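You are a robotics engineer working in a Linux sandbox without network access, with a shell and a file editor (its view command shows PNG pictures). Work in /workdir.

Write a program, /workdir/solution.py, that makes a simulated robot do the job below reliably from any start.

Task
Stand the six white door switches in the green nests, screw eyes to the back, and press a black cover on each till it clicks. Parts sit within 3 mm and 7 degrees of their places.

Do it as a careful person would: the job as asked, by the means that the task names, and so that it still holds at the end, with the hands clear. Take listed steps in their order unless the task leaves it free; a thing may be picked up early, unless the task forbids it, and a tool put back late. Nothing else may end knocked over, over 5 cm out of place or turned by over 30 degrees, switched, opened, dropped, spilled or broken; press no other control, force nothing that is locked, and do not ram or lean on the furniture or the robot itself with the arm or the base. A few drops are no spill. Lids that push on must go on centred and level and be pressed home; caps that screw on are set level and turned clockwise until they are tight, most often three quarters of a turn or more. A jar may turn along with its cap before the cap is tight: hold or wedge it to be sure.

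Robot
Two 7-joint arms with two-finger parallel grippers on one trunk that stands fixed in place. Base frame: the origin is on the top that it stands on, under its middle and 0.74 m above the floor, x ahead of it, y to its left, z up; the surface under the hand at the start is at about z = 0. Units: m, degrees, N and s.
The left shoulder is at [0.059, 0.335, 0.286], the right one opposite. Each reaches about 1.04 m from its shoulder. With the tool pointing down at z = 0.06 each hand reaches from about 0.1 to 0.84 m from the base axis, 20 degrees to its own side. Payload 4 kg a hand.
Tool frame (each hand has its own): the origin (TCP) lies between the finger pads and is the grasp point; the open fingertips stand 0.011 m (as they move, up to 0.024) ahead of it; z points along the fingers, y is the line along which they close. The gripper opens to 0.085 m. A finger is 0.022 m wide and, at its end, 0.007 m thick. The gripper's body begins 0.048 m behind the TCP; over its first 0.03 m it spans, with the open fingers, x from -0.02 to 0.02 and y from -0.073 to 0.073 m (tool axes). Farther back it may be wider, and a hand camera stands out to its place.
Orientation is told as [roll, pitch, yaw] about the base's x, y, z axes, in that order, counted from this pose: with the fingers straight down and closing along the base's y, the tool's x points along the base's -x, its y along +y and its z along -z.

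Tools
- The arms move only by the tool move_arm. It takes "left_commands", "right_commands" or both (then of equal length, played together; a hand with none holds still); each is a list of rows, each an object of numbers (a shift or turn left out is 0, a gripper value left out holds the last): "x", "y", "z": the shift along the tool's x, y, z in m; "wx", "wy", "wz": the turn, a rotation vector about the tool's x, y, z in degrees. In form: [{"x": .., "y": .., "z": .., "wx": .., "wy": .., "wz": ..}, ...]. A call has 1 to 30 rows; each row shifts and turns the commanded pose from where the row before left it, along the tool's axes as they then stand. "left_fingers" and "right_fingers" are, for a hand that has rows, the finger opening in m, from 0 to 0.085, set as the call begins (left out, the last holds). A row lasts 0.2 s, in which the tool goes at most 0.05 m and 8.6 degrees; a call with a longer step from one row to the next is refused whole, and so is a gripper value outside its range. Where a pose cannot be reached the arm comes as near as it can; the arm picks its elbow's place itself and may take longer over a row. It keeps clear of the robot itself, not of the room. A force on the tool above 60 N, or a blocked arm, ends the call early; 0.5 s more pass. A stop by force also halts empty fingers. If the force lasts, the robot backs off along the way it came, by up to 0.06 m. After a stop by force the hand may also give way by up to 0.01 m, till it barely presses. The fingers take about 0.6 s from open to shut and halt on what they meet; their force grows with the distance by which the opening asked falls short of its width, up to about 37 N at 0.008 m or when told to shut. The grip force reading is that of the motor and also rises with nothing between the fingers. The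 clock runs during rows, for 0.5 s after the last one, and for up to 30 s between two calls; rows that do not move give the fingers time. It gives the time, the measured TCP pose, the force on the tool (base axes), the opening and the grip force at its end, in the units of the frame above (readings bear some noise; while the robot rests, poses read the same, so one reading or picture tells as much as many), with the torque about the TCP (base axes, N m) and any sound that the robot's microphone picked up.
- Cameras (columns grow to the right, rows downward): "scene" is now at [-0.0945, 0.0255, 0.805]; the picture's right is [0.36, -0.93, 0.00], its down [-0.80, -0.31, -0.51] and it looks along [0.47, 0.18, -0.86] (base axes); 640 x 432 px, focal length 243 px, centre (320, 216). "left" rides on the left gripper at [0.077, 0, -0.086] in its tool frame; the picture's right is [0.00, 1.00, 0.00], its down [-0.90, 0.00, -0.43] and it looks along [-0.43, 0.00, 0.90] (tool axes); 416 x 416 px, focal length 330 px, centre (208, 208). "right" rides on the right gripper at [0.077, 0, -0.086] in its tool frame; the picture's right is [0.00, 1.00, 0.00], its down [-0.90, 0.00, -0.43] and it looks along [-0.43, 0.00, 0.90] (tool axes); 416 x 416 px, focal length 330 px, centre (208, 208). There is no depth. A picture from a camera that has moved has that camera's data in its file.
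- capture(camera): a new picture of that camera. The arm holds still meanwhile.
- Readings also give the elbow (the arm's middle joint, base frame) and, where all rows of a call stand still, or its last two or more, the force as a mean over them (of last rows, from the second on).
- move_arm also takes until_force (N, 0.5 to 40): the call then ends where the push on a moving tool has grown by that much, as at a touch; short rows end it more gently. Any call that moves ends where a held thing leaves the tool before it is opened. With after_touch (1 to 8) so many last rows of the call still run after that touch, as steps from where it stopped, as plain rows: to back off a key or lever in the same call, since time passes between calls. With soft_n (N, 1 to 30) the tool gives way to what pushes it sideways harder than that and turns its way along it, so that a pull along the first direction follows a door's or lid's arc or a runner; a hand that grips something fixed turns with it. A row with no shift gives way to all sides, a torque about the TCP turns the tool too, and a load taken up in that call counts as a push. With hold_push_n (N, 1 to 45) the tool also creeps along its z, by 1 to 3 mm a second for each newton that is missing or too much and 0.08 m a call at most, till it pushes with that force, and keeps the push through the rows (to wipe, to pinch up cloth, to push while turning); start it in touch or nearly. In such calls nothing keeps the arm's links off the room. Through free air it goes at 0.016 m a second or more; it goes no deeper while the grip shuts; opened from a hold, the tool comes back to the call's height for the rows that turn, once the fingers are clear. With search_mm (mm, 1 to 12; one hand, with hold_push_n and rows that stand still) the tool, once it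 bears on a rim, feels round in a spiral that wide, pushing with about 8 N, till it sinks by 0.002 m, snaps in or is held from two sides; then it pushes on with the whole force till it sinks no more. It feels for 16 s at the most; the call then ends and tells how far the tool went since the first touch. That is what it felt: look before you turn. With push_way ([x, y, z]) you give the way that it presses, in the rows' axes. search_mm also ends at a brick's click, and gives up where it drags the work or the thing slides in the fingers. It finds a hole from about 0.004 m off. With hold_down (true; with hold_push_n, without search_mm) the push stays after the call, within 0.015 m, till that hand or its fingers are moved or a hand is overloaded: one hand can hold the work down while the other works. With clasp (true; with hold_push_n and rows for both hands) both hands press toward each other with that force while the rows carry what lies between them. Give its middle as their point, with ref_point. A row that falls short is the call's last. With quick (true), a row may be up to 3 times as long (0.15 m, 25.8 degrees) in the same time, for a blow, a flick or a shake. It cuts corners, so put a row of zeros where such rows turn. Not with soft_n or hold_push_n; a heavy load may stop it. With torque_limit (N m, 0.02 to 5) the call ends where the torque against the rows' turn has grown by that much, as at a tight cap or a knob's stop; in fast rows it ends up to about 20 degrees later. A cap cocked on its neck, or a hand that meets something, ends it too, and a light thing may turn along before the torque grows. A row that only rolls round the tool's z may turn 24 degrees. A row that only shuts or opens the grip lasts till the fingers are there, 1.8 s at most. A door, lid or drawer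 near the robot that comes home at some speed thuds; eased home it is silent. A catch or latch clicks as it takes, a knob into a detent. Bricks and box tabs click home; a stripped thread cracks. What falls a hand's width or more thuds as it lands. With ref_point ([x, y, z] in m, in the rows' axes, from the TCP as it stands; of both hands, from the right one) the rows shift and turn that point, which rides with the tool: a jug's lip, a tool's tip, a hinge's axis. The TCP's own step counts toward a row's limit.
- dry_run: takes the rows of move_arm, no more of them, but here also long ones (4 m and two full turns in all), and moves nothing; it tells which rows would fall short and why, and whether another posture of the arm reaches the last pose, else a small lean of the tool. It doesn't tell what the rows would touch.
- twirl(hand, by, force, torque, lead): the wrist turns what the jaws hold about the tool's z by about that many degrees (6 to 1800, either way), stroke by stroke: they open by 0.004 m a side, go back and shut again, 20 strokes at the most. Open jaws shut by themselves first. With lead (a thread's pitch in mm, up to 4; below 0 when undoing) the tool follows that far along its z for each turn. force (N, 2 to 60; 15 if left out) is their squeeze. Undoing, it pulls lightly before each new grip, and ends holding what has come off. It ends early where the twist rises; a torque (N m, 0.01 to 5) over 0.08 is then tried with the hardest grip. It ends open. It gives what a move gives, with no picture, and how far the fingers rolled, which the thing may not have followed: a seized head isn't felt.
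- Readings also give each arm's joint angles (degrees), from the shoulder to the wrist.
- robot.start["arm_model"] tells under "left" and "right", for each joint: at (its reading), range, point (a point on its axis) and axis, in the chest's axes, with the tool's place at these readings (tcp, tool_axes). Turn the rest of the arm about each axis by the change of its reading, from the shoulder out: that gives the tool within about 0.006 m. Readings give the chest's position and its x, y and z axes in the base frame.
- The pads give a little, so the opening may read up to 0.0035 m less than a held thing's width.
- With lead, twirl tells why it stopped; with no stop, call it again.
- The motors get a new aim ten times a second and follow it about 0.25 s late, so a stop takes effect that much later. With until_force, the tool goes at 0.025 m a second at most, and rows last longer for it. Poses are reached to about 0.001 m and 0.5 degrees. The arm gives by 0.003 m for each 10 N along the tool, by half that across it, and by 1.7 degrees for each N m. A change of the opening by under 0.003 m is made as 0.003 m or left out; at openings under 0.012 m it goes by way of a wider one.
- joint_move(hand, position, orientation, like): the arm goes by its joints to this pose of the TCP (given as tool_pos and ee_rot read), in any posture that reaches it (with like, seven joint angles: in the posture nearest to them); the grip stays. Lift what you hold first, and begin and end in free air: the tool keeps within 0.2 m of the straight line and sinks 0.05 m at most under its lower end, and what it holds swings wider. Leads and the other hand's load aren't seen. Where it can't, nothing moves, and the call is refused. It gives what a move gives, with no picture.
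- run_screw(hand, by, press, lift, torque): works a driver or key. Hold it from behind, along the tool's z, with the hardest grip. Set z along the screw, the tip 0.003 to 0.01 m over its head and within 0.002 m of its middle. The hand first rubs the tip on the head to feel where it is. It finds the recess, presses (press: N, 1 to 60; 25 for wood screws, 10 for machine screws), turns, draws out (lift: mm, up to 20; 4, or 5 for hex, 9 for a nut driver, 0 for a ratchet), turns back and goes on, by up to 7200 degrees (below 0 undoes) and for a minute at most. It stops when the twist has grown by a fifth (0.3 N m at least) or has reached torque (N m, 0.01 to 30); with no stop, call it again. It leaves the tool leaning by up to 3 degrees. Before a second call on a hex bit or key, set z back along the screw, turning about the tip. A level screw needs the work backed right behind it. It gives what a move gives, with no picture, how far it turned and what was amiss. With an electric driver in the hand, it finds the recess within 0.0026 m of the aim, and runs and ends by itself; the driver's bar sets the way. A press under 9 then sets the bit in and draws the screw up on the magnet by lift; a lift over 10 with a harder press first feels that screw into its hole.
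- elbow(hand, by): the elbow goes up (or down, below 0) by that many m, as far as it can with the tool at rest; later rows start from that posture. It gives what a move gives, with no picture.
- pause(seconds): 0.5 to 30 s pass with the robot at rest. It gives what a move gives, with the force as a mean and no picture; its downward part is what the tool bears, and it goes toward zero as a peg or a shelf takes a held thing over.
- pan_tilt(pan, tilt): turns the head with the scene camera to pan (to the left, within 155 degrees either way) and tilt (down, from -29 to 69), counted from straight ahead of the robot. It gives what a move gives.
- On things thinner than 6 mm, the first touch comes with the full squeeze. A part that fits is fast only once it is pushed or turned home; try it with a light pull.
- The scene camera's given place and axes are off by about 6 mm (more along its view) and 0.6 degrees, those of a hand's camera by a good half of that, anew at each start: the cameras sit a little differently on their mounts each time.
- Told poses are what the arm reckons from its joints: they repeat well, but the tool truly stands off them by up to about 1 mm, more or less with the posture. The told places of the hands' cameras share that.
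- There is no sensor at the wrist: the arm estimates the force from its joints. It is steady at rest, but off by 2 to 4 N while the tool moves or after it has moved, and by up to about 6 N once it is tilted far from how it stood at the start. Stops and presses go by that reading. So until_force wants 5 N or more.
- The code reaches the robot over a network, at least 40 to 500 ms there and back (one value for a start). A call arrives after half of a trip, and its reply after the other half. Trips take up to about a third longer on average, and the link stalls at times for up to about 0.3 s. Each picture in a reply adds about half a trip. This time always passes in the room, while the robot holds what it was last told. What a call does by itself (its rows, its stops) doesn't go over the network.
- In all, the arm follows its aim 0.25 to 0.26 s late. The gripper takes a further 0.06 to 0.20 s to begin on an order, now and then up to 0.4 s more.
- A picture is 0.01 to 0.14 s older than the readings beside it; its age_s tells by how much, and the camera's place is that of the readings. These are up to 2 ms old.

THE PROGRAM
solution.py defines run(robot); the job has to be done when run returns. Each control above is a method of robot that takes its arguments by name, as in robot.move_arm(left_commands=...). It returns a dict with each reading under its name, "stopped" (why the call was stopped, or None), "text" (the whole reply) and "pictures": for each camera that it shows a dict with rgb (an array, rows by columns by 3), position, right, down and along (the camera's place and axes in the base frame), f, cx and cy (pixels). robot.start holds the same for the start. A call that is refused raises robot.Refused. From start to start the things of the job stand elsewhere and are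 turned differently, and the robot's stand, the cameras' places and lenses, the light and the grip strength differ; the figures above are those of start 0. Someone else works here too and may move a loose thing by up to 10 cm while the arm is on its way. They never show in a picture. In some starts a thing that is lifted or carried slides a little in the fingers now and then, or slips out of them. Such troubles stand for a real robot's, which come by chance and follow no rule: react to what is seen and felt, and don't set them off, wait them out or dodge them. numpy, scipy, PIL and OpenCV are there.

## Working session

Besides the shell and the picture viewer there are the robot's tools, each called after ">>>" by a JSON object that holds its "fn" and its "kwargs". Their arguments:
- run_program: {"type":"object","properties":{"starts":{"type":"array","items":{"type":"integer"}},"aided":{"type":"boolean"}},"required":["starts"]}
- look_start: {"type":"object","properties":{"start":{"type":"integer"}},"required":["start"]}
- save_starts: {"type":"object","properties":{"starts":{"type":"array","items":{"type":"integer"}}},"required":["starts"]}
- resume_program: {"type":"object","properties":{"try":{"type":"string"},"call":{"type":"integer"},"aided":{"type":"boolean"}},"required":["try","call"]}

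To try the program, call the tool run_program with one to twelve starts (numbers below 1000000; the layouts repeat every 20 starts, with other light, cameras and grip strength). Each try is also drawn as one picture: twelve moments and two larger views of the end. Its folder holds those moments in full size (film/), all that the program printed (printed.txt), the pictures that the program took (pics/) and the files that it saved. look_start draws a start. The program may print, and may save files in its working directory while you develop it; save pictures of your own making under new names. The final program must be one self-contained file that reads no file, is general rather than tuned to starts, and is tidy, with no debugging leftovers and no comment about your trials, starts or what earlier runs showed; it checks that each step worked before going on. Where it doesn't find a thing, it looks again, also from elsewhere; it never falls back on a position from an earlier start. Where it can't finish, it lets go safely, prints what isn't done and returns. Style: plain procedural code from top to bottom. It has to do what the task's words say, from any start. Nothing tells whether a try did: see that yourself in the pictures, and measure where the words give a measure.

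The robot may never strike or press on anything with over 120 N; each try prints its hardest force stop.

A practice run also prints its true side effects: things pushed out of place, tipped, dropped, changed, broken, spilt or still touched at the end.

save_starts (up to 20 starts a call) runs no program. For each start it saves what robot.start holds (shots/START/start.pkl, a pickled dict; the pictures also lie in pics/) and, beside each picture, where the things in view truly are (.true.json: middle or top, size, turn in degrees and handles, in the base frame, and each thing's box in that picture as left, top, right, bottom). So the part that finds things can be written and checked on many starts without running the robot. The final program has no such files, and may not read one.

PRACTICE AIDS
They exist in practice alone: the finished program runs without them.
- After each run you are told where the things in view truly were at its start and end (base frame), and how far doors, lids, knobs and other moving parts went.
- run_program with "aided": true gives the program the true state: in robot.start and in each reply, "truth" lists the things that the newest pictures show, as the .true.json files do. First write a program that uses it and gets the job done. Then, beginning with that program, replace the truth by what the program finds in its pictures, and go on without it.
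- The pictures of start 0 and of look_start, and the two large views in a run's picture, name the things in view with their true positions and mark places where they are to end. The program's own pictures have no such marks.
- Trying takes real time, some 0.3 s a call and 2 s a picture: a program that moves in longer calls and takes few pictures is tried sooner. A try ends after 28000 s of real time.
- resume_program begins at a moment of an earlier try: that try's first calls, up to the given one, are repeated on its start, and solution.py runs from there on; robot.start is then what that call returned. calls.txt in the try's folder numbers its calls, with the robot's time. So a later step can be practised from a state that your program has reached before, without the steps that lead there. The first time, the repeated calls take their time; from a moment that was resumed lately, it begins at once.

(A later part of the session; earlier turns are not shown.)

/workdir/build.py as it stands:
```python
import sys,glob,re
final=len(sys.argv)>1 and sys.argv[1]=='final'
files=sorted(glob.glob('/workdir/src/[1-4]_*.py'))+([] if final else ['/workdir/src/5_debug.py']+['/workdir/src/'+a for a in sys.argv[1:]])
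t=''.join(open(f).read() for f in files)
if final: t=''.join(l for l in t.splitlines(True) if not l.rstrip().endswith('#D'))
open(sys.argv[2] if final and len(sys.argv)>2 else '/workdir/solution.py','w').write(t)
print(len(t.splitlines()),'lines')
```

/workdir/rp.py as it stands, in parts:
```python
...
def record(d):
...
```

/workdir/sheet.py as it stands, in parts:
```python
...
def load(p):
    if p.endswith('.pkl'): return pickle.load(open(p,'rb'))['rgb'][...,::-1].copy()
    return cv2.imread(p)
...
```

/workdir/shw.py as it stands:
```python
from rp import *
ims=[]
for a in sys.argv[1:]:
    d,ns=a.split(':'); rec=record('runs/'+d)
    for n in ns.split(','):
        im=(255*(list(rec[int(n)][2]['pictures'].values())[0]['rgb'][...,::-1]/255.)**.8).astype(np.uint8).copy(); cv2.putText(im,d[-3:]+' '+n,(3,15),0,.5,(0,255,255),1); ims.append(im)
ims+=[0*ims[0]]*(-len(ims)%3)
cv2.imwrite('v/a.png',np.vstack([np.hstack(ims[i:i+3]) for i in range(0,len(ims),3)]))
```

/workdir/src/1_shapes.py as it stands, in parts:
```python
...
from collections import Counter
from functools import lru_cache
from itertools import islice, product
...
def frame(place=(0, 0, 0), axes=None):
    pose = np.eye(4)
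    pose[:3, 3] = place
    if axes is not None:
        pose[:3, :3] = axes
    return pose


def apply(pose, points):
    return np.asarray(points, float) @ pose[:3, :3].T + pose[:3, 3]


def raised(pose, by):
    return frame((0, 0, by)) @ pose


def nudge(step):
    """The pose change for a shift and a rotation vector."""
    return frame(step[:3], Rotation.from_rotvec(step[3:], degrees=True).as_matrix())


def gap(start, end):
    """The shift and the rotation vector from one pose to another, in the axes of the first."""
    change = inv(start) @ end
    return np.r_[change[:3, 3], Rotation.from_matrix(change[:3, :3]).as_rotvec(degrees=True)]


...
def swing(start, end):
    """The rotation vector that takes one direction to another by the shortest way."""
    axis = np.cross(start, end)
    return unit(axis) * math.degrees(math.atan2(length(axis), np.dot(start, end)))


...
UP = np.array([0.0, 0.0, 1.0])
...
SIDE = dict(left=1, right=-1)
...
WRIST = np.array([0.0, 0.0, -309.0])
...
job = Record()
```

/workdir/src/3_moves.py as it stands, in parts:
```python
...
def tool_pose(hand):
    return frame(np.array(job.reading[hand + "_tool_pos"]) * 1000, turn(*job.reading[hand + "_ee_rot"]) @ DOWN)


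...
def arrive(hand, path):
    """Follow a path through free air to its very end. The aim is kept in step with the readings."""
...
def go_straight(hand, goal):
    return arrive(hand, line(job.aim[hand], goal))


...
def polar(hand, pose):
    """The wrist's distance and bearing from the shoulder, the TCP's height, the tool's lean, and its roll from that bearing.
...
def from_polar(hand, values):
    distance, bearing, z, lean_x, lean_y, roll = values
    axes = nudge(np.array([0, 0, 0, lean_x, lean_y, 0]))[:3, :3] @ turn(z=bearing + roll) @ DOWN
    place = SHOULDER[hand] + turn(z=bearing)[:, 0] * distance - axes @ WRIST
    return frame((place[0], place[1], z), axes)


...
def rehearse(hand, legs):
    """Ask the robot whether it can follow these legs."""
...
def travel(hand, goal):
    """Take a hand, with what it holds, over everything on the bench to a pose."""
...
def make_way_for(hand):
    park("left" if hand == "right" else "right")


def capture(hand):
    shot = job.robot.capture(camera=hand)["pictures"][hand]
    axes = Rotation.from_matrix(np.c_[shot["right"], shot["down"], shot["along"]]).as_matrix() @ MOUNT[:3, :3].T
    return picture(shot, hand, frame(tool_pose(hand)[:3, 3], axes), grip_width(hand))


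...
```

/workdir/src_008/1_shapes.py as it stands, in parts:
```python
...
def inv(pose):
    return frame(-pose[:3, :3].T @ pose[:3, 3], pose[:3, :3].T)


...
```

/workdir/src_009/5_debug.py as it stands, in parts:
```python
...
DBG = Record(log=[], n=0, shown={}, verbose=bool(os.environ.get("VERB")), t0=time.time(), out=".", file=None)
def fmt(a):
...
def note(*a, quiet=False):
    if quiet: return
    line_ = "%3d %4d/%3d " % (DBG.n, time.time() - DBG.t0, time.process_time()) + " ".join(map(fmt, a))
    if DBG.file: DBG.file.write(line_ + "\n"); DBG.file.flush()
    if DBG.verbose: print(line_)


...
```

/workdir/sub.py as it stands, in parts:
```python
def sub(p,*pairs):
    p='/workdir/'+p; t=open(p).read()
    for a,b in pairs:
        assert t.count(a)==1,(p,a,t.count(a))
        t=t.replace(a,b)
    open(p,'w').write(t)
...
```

```bash
cd /workdir && awk '$1>=300 && $1<=345' runs/011_start126/log.txt | grep -vE "level|see cover" | cut -c1-190 | tail -22; grep "dry run" runs/011_start12[68]/log.txt | sed -E 's/.*dry run (\w+).*\(row [0-9]+: ([^;]*);.*/\1 \2/' | cut -c1-60| sort | uniq -c | sort -rn | head -8; awk '$1>=46 && $1<=75' runs/011_start128/log.txt | grep -vE "level|see |refit" | cut -c1-160; python3 - <<'E'
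from rp import *
for d,a,b in (('128',46,76),('126',322,340)):
    print([i for i,(n,k,r) in enumerate(record('runs/011_start'+d)) if n=='capture' and a<i<b])
E
```

```text
300  683/104   see switch 0.71 [0.75 [0.86 1.0 0.04]] <378.4 34.0 3.0|-0.4 42.1 179.1>
301  685/104     dry run right 19 row 14, 15, 16, 17, 18, 19 (row 14: joint 7 at its end (1 is at the shoulder); short by 0.011 m and 10.0 degrees; another posture of the arm reaches the las
302  686/104     dry run right 20 row 15, 16, 17, 18, 19, 20 (row 15: joint 7 at its end (1 is at the shoulder); short by 0.012 m and 11.0 degrees; another posture of the arm reaches the las
303  687/104     dry run right 22 row 16, 17, 18, 19, 20, 21, 22 (row 16: joint 7 at its end (1 is at the shoulder); short by 0.005 m and 8.0 degrees; another posture of the arm reaches the 
306  691/104 PLAN switch left nest 0 part <378.4 34.0 3.0|-0.4 42.1 179.1> tool <350.6 34.1 36.3|-179.6 -37.1 -0.9> to <352.3 233.9 53.3|-180.0 5.0 180.0> 17.6 33
310  697/104   see switch 0.71 [0.76 [0.65 1.0 0.0]] <378.7 33.8 3.4|0.0 42.2 179.6>
313  701/104   grip 17.6 32.0 err (0.3 0.6 -0.4)
318  714/105   in hand [0.73 (-0.2 0 -0.1 -0.4 -0 -0.1)] [0.74 (-1.3 0 1.3 -0.2 -1.5 -0.2)] 
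318  714/105   refit fixture 0.82 <315.8 181.3 0.2|0.0 -0.0 0.0>
321  721/105     move left 6 {'until_force': 8} <351.4 235.5 50.9|-179.6 5.0 179.9> err (0.3 -0.1 1.9) 0.4 F [-0.2 1.0 1.7] w 17.6 stopped in row 6 (left hand): the force on the tool changed
321  721/105   insert (0.3 -0.1 -0.1) [-0.2 1.0 1.7]
324  725/106   refit fixture 0.8 <316.4 180.4 0.6|-0.0 -0.0 0.0>
324  725/106   in nest switch 0 0.83 (-0.34 0.55 -0.02 0.23 -1.25 -0.1)
325  726/106 PLAN cover left nest 0 part <461.3 435.5 -0.2|0.2 -0.2 -31.5> tool <458.6 437.1 25.7|179.8 0.2 148.5> to <359.6 234.5 59.5|-180.0 0.0 -180.0> 22.4 37
330  740/107   unknown switch 0.19 [0.2 [0.47 0.95 0.05]] <532.9 347.6 10.9|-95.1 0.1 18.4>
333  744/107   grip 0.0 23.7 err (-0.3 0.2 -0.2)
334  745/107 GRASP FAILED
340  753/108 PLAN cover left nest 0 part <504.6 428.3 -0.0|-0.1 -0.1 -30.1> tool <499.6 431.3 27.3|-179.9 10.1 149.9> to <356.8 234.4 61.0|-180.0 10.0 -180.0> 22.4 37
344  759/109   unknown cover 0.0 [0.19] <597.8 371.8 12.2|-100.0 0.1 -123.8>
    466 right joint 7 at its end (1 is at the shoulder)
    204 right joint 6, 7 at its end (1 is at the shoulder)
     43 right the arm would meet the other arm
     33 left joint 1, 7 at its end (1 is at the shoulder)
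     16 left joint 3, 7 at its end (1 is at the shoulder)
     12 right the arm would meet the robot's body
      8 left the arm would meet the robot's body
      1 left joint 6, 7 at its end (1 is at the shoulder)
 46  149/ 33 DROP switch fixture <359.6 189.4 62.7|-0.0 -0.1 5.9>
 48  153/ 33 DELIVERY FAILED
 48  153/ 33 LOST False <350.7 188.2 108.1|-180.0 24.0 -174.1>
 57  168/ 35   unknown switch 0.0 [0.63] <261.9 99.4 11.0|-95.0 -0.0 116.5>
 57  168/ 35   unknown cover 0.0 [0.48] <467.2 49.5 -0.1|-0.2 0.0 92.7>
 57  169/ 36   unknown switch 0.0 [0.46] <386.0 28.9 11.0|95.0 -0.0 46.4>
 57  169/ 36   unknown cover 0.0 [0.5] <247.2 25.1 15.0|179.9 17.9 -9.7>
 57  170/ 37   unknown cover 0.0 [0.53] <322.1 21.0 -0.1|-0.1 0.1 6.7>
 60  180/ 38   unknown cover 0.0 [0.61] <374.2 384.3 15.1|179.9 18.1 -78.4>
 63  188/ 39   unknown cover 0.0 [0.56] <244.5 85.1 -0.1|0.2 0.0 35.0>
 63  189/ 39   unknown switch 0.17 [0.49 [0.47 1.0 0.47]] <463.9 27.5 35.5|179.6 19.9 81.9>
 75  227/ 56   STRAY (298 306 20) [0.09 [0.23 [0.88 0.88 0.26] [0.9 0.0 0.0] [0.2 0.0 0.0]] <322.0 310.6 20.2|-178.0 67.6 5.9>]
[54, 57, 60, 63, 66, 69, 72, 75]
[324, 330, 339]
```

```bash
cd /workdir && python3 shw.py 011_start128:54,57,60,66 011_start126:330,339; awk '$1==57||$1==54||$1==60' runs/011_start128/log.txt | cut -c1-130;  awk '$1==330||$1==339' runs/011_start126/log.txt | cut -c1-130
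```

```text
 54  163/ 34   refit fixture 0.9 <316.6 229.9 0.8|-0.1 -0.1 0.1>
 54  163/ 34   level 0 0.73 53 1100
 54  163/ 34   level 1 0.66 46 1063
 54  163/ 34   level 2 0.72 40 1064
 54  163/ 34   level 3 0.69 59 1099
 54  163/ 34   level 4 0.59 59 1100
 54  163/ 34   level 5 0.69 47 1045
 57  167/ 34   see switch 0.77 [0.8 [0.77 1.0 0.0]] <307.2 91.9 3.5|-0.2 43.2 -20.0>
 57  168/ 35   unknown switch 0.0 [0.63] <261.9 99.4 11.0|-95.0 -0.0 116.5>
 57  168/ 35   unknown cover 0.0 [0.48] <467.2 49.5 -0.1|-0.2 0.0 92.7>
 57  169/ 36   unknown switch 0.0 [0.46] <386.0 28.9 11.0|95.0 -0.0 46.4>
 57  169/ 36   unknown cover 0.0 [0.5] <247.2 25.1 15.0|179.9 17.9 -9.7>
 57  170/ 37   unknown cover 0.0 [0.53] <322.1 21.0 -0.1|-0.1 0.1 6.7>
 60  179/ 37   see cover 0.77 [0.82 [0.82 0.98 0.0]] <482.8 475.3 0.0|0.1 -0.3 -146.3>
 60  179/ 37   see cover 0.76 [0.72 [0.8 1.0 0.0]] <161.1 272.5 -0.0|-0.2 0.1 -23.5>
 60  179/ 37   see cover 0.79 [0.72 [0.88 0.99 0.0]] <205.7 216.0 0.2|-0.2 -0.2 8.7>
 60  180/ 37   see switch 0.83 [0.75 [0.92 1.0 0.0]] <226.1 84.8 3.0|0.4 42.2 14.1>
 60  180/ 37   see switch 0.82 [0.76 [0.93 1.0 0.0]] <305.8 24.9 2.9|-0.9 42.0 -4.9>
 60  180/ 37   see switch 0.8 [0.81 [0.88 1.0 0.0]] <386.0 22.6 3.0|-0.6 42.5 6.5>
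 60  180/ 37   see switch 0.81 [0.8 [0.88 1.0 0.0]] <225.6 23.6 3.1|-0.3 43.0 0.6>
 60  180/ 38   see switch 0.81 [0.74 [0.95 0.99 0.0]] <306.4 92.9 3.5|0.5 43.2 -18.7>
 60  180/ 38   unknown cover 0.0 [0.61] <374.2 384.3 15.1|179.9 18.1 -78.4>
330  739/106   see cover 0.81 [0.68 [0.71 0.99 0.0]] <389.8 421.5 0.3|-0.3 0.3 -39.1>
330  739/106   see cover 0.74 [0.72 [0.69 1.0 0.0]] <461.8 435.7 0.1|0.2 -0.2 -32.6>
330  740/107   unknown switch 0.19 [0.2 [0.47 0.95 0.05]] <532.9 347.6 10.9|-95.1 0.1 18.4>
339  751/107   see cover 0.81 [0.72 [0.87 0.98 0.0]] <389.7 421.4 0.4|-0.1 -0.3 -39.2>
339  752/108   see cover 0.68 [0.75 [0.79 1.0 0.0]] <504.6 428.3 -0.0|-0.1 -0.1 -30.1>
```

View /workdir/v/a.png

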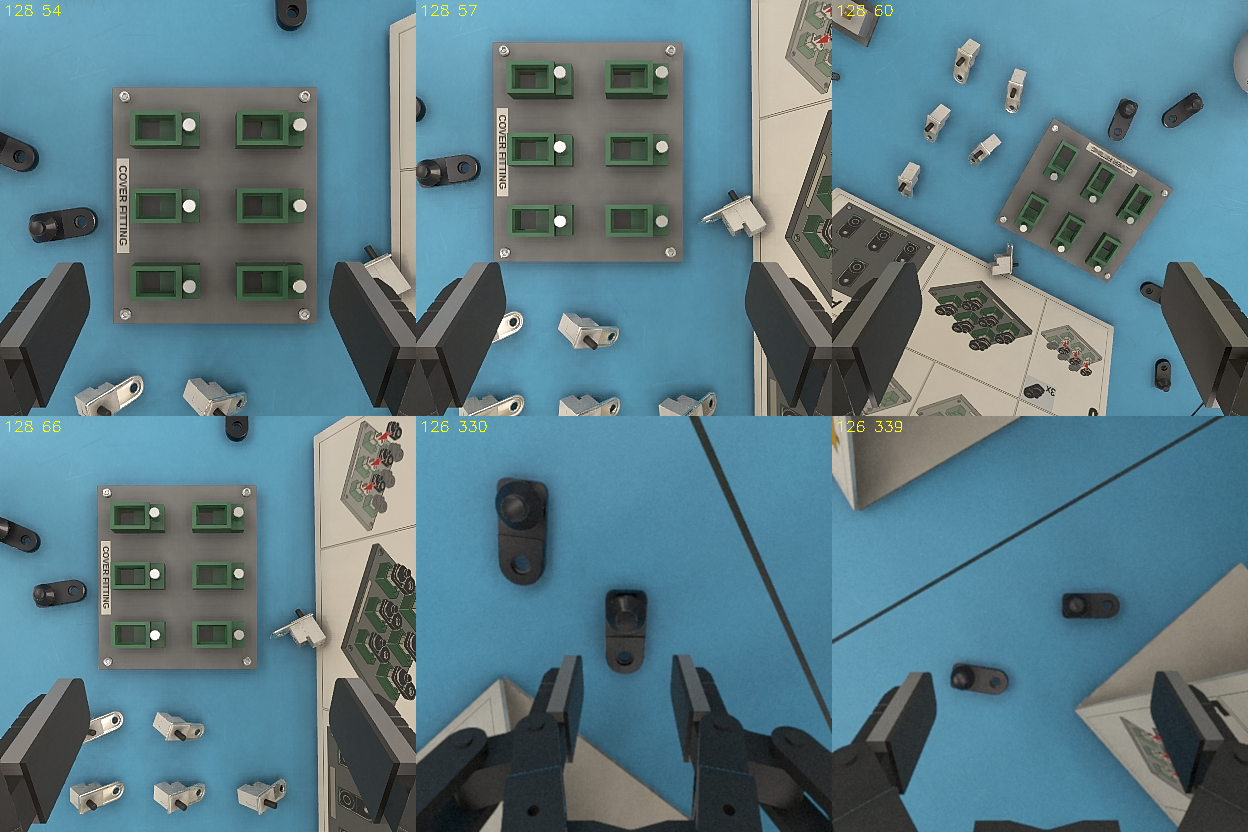

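```bash
cd /workdir && cat > t_j.py <<'E'
import pickle,glob,sys,numpy as np
def rec(d):
    with open(d+'/record.pkl','rb') as f:
        while True:
            try: yield pickle.load(f)
            except Exception: return
for d in sorted(sum((glob.glob(a) for a in sys.argv[1:]),[])):
    st={}; ev=[]; mn={'left':99,'right':99}; prev={}
    for i,(n,k,r) in enumerate(rec(d)):
        for h in ('left','right'):
            j=r.get(h+'_joint angles')
            if j is None: continue
            fl=j[5]<0; mn[h]=min(mn[h],j[5])
            if fl!=st.get(h,False): ev.append('\n    %d %s %s -> %s pos %s rot %s'%(i,h,np.round(prev[h]).astype(int),np.round(j).astype(int),np.round(r[h+'_tool_pos'],2),np.round(r[h+'_ee_rot']).astype(int)))
            st[h]=fl; prev[h]=j
    print(d[5:],mn,*ev[:8])
E
python3 t_j.py 'runs/009*' 'runs/011*'; python3 - <<'E'
import pickle
s=pickle.load(open('/workdir/shots/0/start.pkl','rb'))
for h in ('left','right'):
    m=s['arm_model'][h]; print(h,[ (j['at'],j['range']) for j in m['joints']] if 'joints' in m else m)
E
```

```text
009_start16 {'left': 25.0, 'right': 32.5}
009_start17 {'left': 17.6, 'right': 24.4}
009_start18 {'left': 22.9, 'right': 29.1}
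009_start19 {'left': -8.2, 'right': 35.5} 
    66 left [ 83  24  42 141  14   4 119] -> [ 80  29  39 142  14  -2 118] pos [0.34 0.13 0.08] rot [  0 -24   0] 
    72 left [ 76  34  36 143  14  -8 117] -> [ 81  24  40 141  16   4 118] pos [0.34 0.13 0.1 ] rot [ -1 -23   0] 
    106 left [ 50  23  19 141  12   5 134] -> [ 48  27  18 142  13  -1 134] pos [0.35 0.18 0.05] rot [  0 -15   0] 
    108 left [ 48  27  18 142  13  -1 134] -> [ 49  18  18 139  14  11 134] pos [0.35 0.18 0.1 ] rot [  0 -15   0]
009_start21 {'left': 12.6, 'right': 34.9}
009_start27 {'left': 1.2, 'right': 30.1}
009_start28 {'left': 16.9, 'right': 38.5}
009_start29 {'left': 6.2, 'right': 24.0}
009_start31 {'left': 17.9, 'right': 33.5}
009_start33 {'left': -9.4, 'right': 34.2} 
    61 left [ 84  25  42 141  16   4 118] -> [ 81  29  40 142  15  -2 117] pos [0.34 0.13 0.08] rot [  0 -24   0] 
    67 left [ 79  34  38 144  15  -9 116] -> [ 84  25  43 141  17   2 117] pos [0.34 0.13 0.1 ] rot [ -1 -24   0] 
    101 left [ 48  23  18 141   7   5 140] -> [ 47  27  17 142   7  -1 140] pos [0.35 0.18 0.05] rot [  0 -15   0] 
    103 left [ 47  27  17 142   7  -1 139] -> [ 50  18  19 139   9  11 139] pos [0.35 0.18 0.1 ] rot [ -1 -15   1]
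009_start34 {'left': 9.8, 'right': 25.6}
009_start35 {'left': -8.0, 'right': 31.5} 
    62 left [ 84  25  42 141  17   4 116] -> [ 81  29  40 142  17  -2 115] pos [0.35 0.13 0.08] rot [  0 -24   0] 
    68 left [ 80  35  39 143  16  -8 114] -> [ 85  25  43 141  18   4 115] pos [0.34 0.13 0.1 ] rot [  1 -24  -1] 
    82 left [ 85  31  37 134  14   6 112] -> [101  38  50 139  12  -2 106] pos [0.34 0.08 0.08] rot [  0 -32   0] 
    89 left [ 99  43  47 139  11  -6 105] -> [104  34  53 138  14   3 106] pos [0.34 0.08 0.1 ] rot [  0 -32   0] 
    108 left [ 57  23  26 143   7   0 139] -> [ 55  28  24 145   7  -5 138] pos [0.35 0.18 0.06] rot [  0 -18   0] 
    110 left [ 55  28  24 145   7  -5 138] -> [ 60  18  29 142   9   7 138] pos [0.35 0.18 0.1 ] rot [  0 -18   0]
011_start120 {'left': 11.8, 'right': -93.6} 
    232 right [ 20  44 -58  98  14  51  73] -> [ 48  32 -22 129   2  -4  23] pos [0.2  0.11 0.08] rot [ -1  28 -92] 
    239 right [ 48  32 -21 128   2  -4  23] -> [ 20  32 -37 115  30  45  88] pos [ 0.33 -0.07  0.11] rot [ -2  -2 -16] 
    386 right [ 70  24 -16 128 116  18   2] -> [ 70  38  42  99 123 -64 -62] pos [0.33 0.1  0.15] rot [  0  25 -60]
011_start123 {'left': 4.4, 'right': 20.9}
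011_start126 {'left': 12.2, 'right': -102.4} 
    284 right [76 30  4 63 -5 77 18] -> [ 37  47 -38 130 -10 -28  44] pos [0.2  0.17 0.07] rot [  0  42 -91]
011_start128 {'left': 22.7, 'right': -103.0} 
    182 right [ 71  56  15  48 -22  72  62] -> [ -2  75 -66 124 -23 -40  70] pos [0.4  0.13 0.08] rot [ -23   50 -137]
011_start133 {'left': 8.7, 'right': -5.6} 
    216 right [ 55  35 -18 118   9   2  13] -> [ 56  38 -16 121   9  -4  13] pos [0.2  0.15 0.06] rot [  0  28 -91] 
    219 right [ 58  41 -14 119   9  -5  13] -> [ 56  35 -18 118   8   3  13] pos [0.2  0.16 0.09] rot [  0  27 -91]
011_start136 {'left': 6.1, 'right': 13.2}
left {'at': [-10.86, 28.93, 28.81, 80.22, -14.05, 74.38, -139.64], 'range': [[-175.0, 175.0], [-126.0, 126.0], [-175.0, 175.0], [2.0, 145.0], [-175.0, 175.0], [-117.0, 117.0], [-175.0, 175.0]], 'point': [[0.06, 0.33, -0.1283], [0.059, 0.3353, 0.0], [0.1577, 0.3607, 0.1842], [0.2614, 0.3749, 0.3668], [0.4179, 0.5001, 0.3092], [0.4957, 0.5661, 0.2807], [0.496, 0.5659, 0.1133]], 'axis': [[0.0, 0.0, -1.0], [-0.1884, 0.9821, 0.0], [0.4751, 0.0912, 0.8752], [-0.5794, 0.781, 0.2332], [0.7334, 0.6243, -0.269], [-0.6484, 0.7613, -0.0007], [0.0007, -0.0003, -1.0]], 'slides': [False, False, False, False, False, False, False], 'tcp': [0.4961, 0.5658, -0.0288], 'tool_axes': [[-1.0, -0.0011, -0.0007], [-0.0011, 1.0, -0.0003], [0.0007, -0.0003, -1.0]]}
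right {'at': [42.09, 21.44, -4.05, 88.79, 1.55, 69.82, 133.6], 'range': [[-175.0, 175.0], [-126.0, 126.0], [-175.0, 175.0], [2.0, 145.0], [-175.0, 175.0], [-117.0, 117.0], [-175.0, 175.0]], 'point': [[0.06, -0.33, -0.1283], [0.0636, -0.334, 0.0], [0.1249, -0.2872, 0.1959], [0.1774, -0.2312, 0.3918], [0.3078, -0.0851, 0.3201], [0.3762, -0.0129, 0.2836], [0.376, -0.0128, 0.1161]], 'axis': [[0.0, 0.0, 1.0], [-0.6703, 0.7421, 0.0], [-0.2712, -0.245, -0.9308], [-0.7174, 0.6962, 0.0258], [-0.6472, -0.6798, 0.3449], [-0.7241, 0.6897, 0.0005], [0.0003, -0.0004, 1.0]], 'slides': [False, False, False, False, False, False, False], 'tcp': [0.376, -0.0127, -0.0259], 'tool_axes': [[-1.0, 0.0, 0.0003], [0.0, 1.0, 0.0004], [-0.0003, 0.0004, -1.0]]}
```

```bash
cd /workdir && cat > src/x_flip.py <<'E'


def assemble():
    job.free[:, 150:360] = True
    job.parked.add("left")
    hand = "right"
    def say(t): print(t, job.reading["t"], job.reading[hand + "_joint angles"], fmt(tool_pose(hand)), job.reading.get("stopped"))
    say("start")
    print(go_straight(hand, raised(job.aim[hand], 150))); say("up")
    for roll in (polar(hand, job.aim[hand])[5], 90, 270):
        goal = from_polar(hand, (330, 20, 450, 0, 0, roll))
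        if travel(hand, goal): break
    say("high")
    try:
        j = job.reading[hand + "_joint angles"]
        job.reading = job.robot.joint_move(hand=hand, position=list(map(float, goal[:3, 3] / 1000)), orientation=[0.0, 0.0, 200.0 - 360], like=[20.0, 0, 0, 70.0, 0, 100.0, 0])
        print(job.reading["text"][:1500]); say("after")
    except job.robot.Refused as e:
        print("refused", e)
    raise Stop
E
python3 build.py x_flip.py; sed -n 390,394p runs/011_start120/calls.txt | cut -c1-150
```

```text
1444 lines
390 568.7 s move_arm
391 568.8 s capture
392 573.9 s dry_run
393 574.1 s dry_run
394 574.5 s dry_run
```

>>> {"fn": "resume_program", "kwargs": {"try": "011_start120", "call": 390, "aided": true}}

```text
start 120: the program ran to its end; ended at 574 s after 4 calls; force stops 0; side effects: none; picture: runs/012_start120/film.png
truly, at the start (base frame, m): white door switch middle [0.242, -0.011, 0.008], turned 13.0 degrees; white door switch middle [0.242, -0.076, 0.008], turned 1.0 degrees; white door switch middle [0.322, -0.013, 0.008], turned -20.0 degrees; white door switch middle [0.322, -0.076, 0.008], turned -4.0 degrees; white door switch middle [0.402, -0.013, 0.008], turned -20.0 degrees; white door switch middle [0.402, -0.076, 0.008], turned 7.0 degrees; black switch cover middle [0.402, 0.386, 0.008], turned -137.0 degrees; black switch cover middle [0.221, 0.388, 0.008], turned 145.0 degrees; black switch cover middle [0.321, 0.422, 0.008], turned 117.0 degrees; black switch cover middle [0.381, 0.287, 0.008], turned 33.0 degrees; black switch cover middle [0.211, 0.242, 0.008], turned -86.0 degrees; black switch cover middle [0.149, 0.305, 0.008], turned 71.0 degrees; fifth switch plunger middle [0.405, -0.014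, 0.031], slid to 0.0 (shut 0.0, open 0.008); third switch plunger middle [0.325, -0.014, 0.031], slid to 0.0 (shut 0.0, open 0.008); sixth switch plunger middle [0.406, -0.075, 0.031], slid to 0.0 (shut 0.0, open 0.008); fourth switch plunger middle [0.326, -0.076, 0.031], slid to 0.0 (shut 0.0, open 0.008)
truly, at the end (base frame, m): white door switch middle [0.289, 0.184, 0.024], turned 0.0 degrees; white door switch middle [0.289, 0.13, 0.024], turned 0.0 degrees; white door switch middle [0.289, 0.076, 0.024], turned 0.0 degrees; black switch cover middle [0.363, 0.184, 0.041], turned 0.0 degrees; black switch cover middle [0.221, 0.388, 0.008], turned 145.0 degrees; black switch cover middle [0.363, 0.13, 0.041], turned 0.0 degrees; black switch cover middle [0.194, 0.222, 0.008], turned 10.0 degrees; black switch cover middle [0.363, 0.076, 0.041], turned 0.0 degrees; black switch cover middle [0.149, 0.305, 0.008], turned 71.0 degrees; leaflet middle [0.467, 0.76, 0.133], turned -90.0 degrees; grey returnable box middle [0.214, 0.754, 0.02], turned -90.0 degrees; long divider middle [0.103, 0.652, 0.019], turned -90.0 degrees; leaflet middle [0.537, -0.38, 0.133], turned -90.0 degrees; short divider middle [0.069, 0.652, 0.019], turned -90.0 degrees; black plunger middle [0.263, -0.283, 0.035], turned -90.0 degrees; white terminal base middle [0.333, -0.265, 0.014], turned -82.0 degrees
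truly, parts that move: fifth switch plunger slides from 0 (shut) to 8 (open) mm: 0 at the start, 0 to 0 on the way, 0 at the end; third switch plunger slides from 0 (shut) to 8 (open) mm: 0 at the start, 0 to 0.2 on the way, 0 at the end; sixth switch plunger slides from 0 (shut) to 8 (open) mm: 0 at the start, 0 to 0 on the way, 0 at the end; fourth switch plunger slides from 0 (shut) to 8 (open) mm: 0 at the start, 0 to 0 on the way, 0 at the end; first cover tip slides from 0 (shut) to 4 (open) mm: 0 at the start, 0 to 0 on the way, 0 at the end; third cover tip slides from 0 (shut) to 4 (open) mm: 0 at the start, 0 to 0 on the way, 0 at the end; fourth cover tip slides from 0 (shut) to 4 (open) mm: 0 at the start, 0 to 0.1 on the way, 0.1 at the end
start 568.7 [79.2, 35.5, 34.4, 95.3, 132.2, -68.5, -55.2] <206.2 138.2 169.4|179.7 -24.8 150.0> None
True
up 570.3 [81.3, 26.5, 38.5, 79.8, 139.8, -87.1, -69.9] <206.7 138.2 319.1|179.7 -24.8 150.0> None
high 574.1 [88.0, 4.6, 76.3, 78.8, 175.4, -100.2, -79.8] <371.5 -216.9 449.7|-179.9 -0.1 112.8> None
refused it found no way there; nothing moved
stopped early
```

```bash
cd /workdir && python3 - <<'E'
from sub import *
sub('src/3_moves.py',('def capture(hand):','''def unfold_wrist(hand):
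    """Bring back a wrist that has bent over backwards. With the hand almost in line with the forearm, that is a short way."""
    make_way_for(hand)
    if not any(travel(hand, from_polar(hand, (330, -45 * SIDE[hand], 340, 0, 0, roll))) for roll in (90, 270)):
        return
    start = job.aim[hand]
    wrist = frame(apply(start, WRIST))
    lift = swing(-UP, wrist[:3, 3] - np.array(job.reading[hand + "_elbow"]) * 1000)
    path = [wrist @ nudge(np.r_[0, 0, 0, lift * share]) @ inv(wrist) @ start for share in np.linspace(0, 0.88, 14)]
    if rehearse(hand, [path]) and arrive(hand, path):
        joints = job.reading[hand + "_joint angles"]
        note("UNFOLD", hand, joints)  #D
        with suppress(job.robot.Refused):
            job.reading = job.robot.joint_move(hand=hand, position=job.reading[hand + "_tool_pos"], orientation=job.reading[hand + "_ee_rot"],
                                               like=[*joints[:4], 0, 10, (joints[4] + joints[6] + 180) % 360 - 180])
        job.aim[hand] = tool_pose(hand)
        note("UNFOLD", hand, job.reading[hand + "_joint angles"], gap(path[-1], job.aim[hand]).round(1))  #D
        arrive(hand, path[-2::-1])
    note("UNFOLD", hand, job.reading[hand + "_joint angles"])  #D


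def capture(hand):'''))
sub('src/1_shapes.py',('from functools import','from contextlib import suppress\nfrom functools import'))
open('src/x_flip.py','w').write('''


def assemble():
    job.free[:, 150:360] = True
    job.parked.add("left")
    DBG.verbose = True
    hand = "right"
    go_straight(hand, raised(job.aim[hand], 100))
    unfold_wrist(hand)
    print(job.reading["t"])
    raise Stop
''')
E
python3 build.py x_flip.py
```

```text
1458 lines
```

>>> {"fn": "resume_program", "kwargs": {"try": "011_start120", "call": 390, "aided": true}}

```text
start 120: the program ran to its end; ended at 593 s after 16 calls; force stops 0; side effects: none; picture: runs/013_start120/film.png
truly, at the start (base frame, m): white door switch middle [0.242, -0.011, 0.008], turned 13.0 degrees; white door switch middle [0.242, -0.076, 0.008], turned 1.0 degrees; white door switch middle [0.322, -0.013, 0.008], turned -20.0 degrees; white door switch middle [0.322, -0.076, 0.008], turned -4.0 degrees; white door switch middle [0.402, -0.013, 0.008], turned -20.0 degrees; white door switch middle [0.402, -0.076, 0.008], turned 7.0 degrees; black switch cover middle [0.402, 0.386, 0.008], turned -137.0 degrees; black switch cover middle [0.221, 0.388, 0.008], turned 145.0 degrees; black switch cover middle [0.321, 0.422, 0.008], turned 117.0 degrees; black switch cover middle [0.381, 0.287, 0.008], turned 33.0 degrees; black switch cover middle [0.211, 0.242, 0.008], turned -86.0 degrees; black switch cover middle [0.149, 0.305, 0.008], turned 71.0 degrees; fifth switch plunger middle [0.405, -0.014, 0.031], slid to 0.0 (shut 0.0, open 0.008); third switch plunger middle [0.325, -0.014, 0.031], slid to 0.0 (shut 0.0, open 0.008); sixth switch plunger middle [0.406, -0.075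, 0.031], slid to 0.0 (shut 0.0, open 0.008); fourth switch plunger middle [0.326, -0.076, 0.031], slid to 0.0 (shut 0.0, open 0.008)
truly, at the end (base frame, m): white door switch middle [0.289, 0.184, 0.024], turned 0.0 degrees; white door switch middle [0.289, 0.13, 0.024], turned 0.0 degrees; white door switch middle [0.289, 0.076, 0.024], turned 0.0 degrees; white door switch middle [0.363, 0.184, 0.024], turned 0.0 degrees; black switch cover middle [0.363, 0.184, 0.041], turned 0.0 degrees; black switch cover middle [0.221, 0.388, 0.008], turned 145.0 degrees; black switch cover middle [0.363, 0.13, 0.041], turned 0.0 degrees; black switch cover middle [0.194, 0.222, 0.008], turned 10.0 degrees; black switch cover middle [0.363, 0.076, 0.041], turned 0.0 degrees; black switch cover middle [0.149, 0.305, 0.008], turned 71.0 degrees; leaflet middle [0.467, 0.76, 0.133], turned -90.0 degrees; brass contact middle [0.263, -0.203, 0.02], turned -90.0 degrees; red push seal middle [0.234, 0.592, 0.018], turned -90.0 degrees; fifth cover tip middle [0.349, 0.076, 0.051], slid to 0.0 (shut 0.0, open 0.004); brass contact middle [0.263, -0.241, 0.02], turned -90.0 degrees; steel spring middle [0.333, -0.205, 0.007], turned -90.0 degrees
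truly, parts that move: fifth switch plunger slides from 0 (shut) to 8 (open) mm: 0 at the start, 0 to 0 on the way, 0 at the end; third switch plunger slides from 0 (shut) to 8 (open) mm: 0 at the start, 0 to 0 on the way, 0 at the end; sixth switch plunger slides from 0 (shut) to 8 (open) mm: 0 at the start, 0 to 0 on the way, 0 at the end; fourth switch plunger slides from 0 (shut) to 8 (open) mm: 0 at the start, 0 to 0 on the way, 0 at the end; second switch plunger slides from 0 (shut) to 8 (open) mm: 0 at the start, 0 to 0 on the way, 0 at the end; third cover tip slides from 0 (shut) to 4 (open) mm: 0 at the start, 0 to 0 on the way, 0 at the end; fourth cover tip slides from 0 (shut) to 4 (open) mm: 0.1 at the start, 0.1 to 0.1 on the way, 0.1 at the end; first cover tip slides from 0 (shut) to 4 (open) mm: 0 at the start, 0 to 0 on the way, 0 at the end
  2    3/  0     dry run right 29 row 25, 26, 27, 28, 29 (row 25: joint 6, 7 at its end (1 is at the shoulder); short by 0.003 m and 3.0 degrees; another posture of the arm reaches the last pose)
  3    3/  0     dry run right 15 row 12, 13, 14, 15 (row 12: joint 6, 7 at its end (1 is at the shoulder); short by 0.011 m and 12.0 degrees; another posture of the arm reaches the last pose)
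  4    4/  0     dry run right 15 row 14, 15 (row 14: joint 6, 7 at its end (1 is at the shoulder); short by 0.012 m and 14.0 degrees; another posture of the arm reaches the last pose)
  5    4/  0     dry run right 29 row 26, 27, 28, 29 (row 26: joint 6, 7 at its end (1 is at the shoulder); short by 0.007 m and 6.0 degrees; another posture of the arm reaches the last pose)
  6    5/  0     dry run right 29 row 23, 24, 26, 27, 28, 29 (row 23: the arm would meet the robot's body; short by 0.008 m and 7.0 degrees; another posture of the arm reaches the last pose)
  7    6/  0     dry run right 17 row 16, 17 (row 16: joint 6, 7 at its end (1 is at the shoulder); short by 0.013 m and 14.0 degrees; another posture of the arm reaches the last pose)
  9    8/  0     move right 9 {} <293.3 -96.7 340.0|180.0 0.0 135.0> err (1.6 0.3 -0.5) 0.3 F [0.6 0.4 0.8] w 85.1 None 
 12   12/  0     move right 15 {} <518.5 86.6 544.9|109.8 5.5 131.2> err (-0.8 -0.4 1.4) 0.2 F [0.1 0.2 -0.9] w 85.1 None 
 13   12/  0 UNFOLD right [122.1 7.4 87.6 99.4 143.5 -11.8 -53.7]
 14   18/  0 UNFOLD right [108.4 3.0 68.0 99.5 1.9 9.1 91.0] (0.5 -0.9 1.1 -0.1 -0.1 -0.1)
 15   20/  0     move right 14 {} <293.2 -96.8 340.0|179.9 -0.0 135.0> err (-0.7 -0.9 1.3) 0.5 F [-0.6 1.2 0.8] w 85.1 None 
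 16   21/  0 UNFOLD right [104.9 3.0 64.5 98.9 -2.9 80.0 94.9]
592.7
stopped early
```

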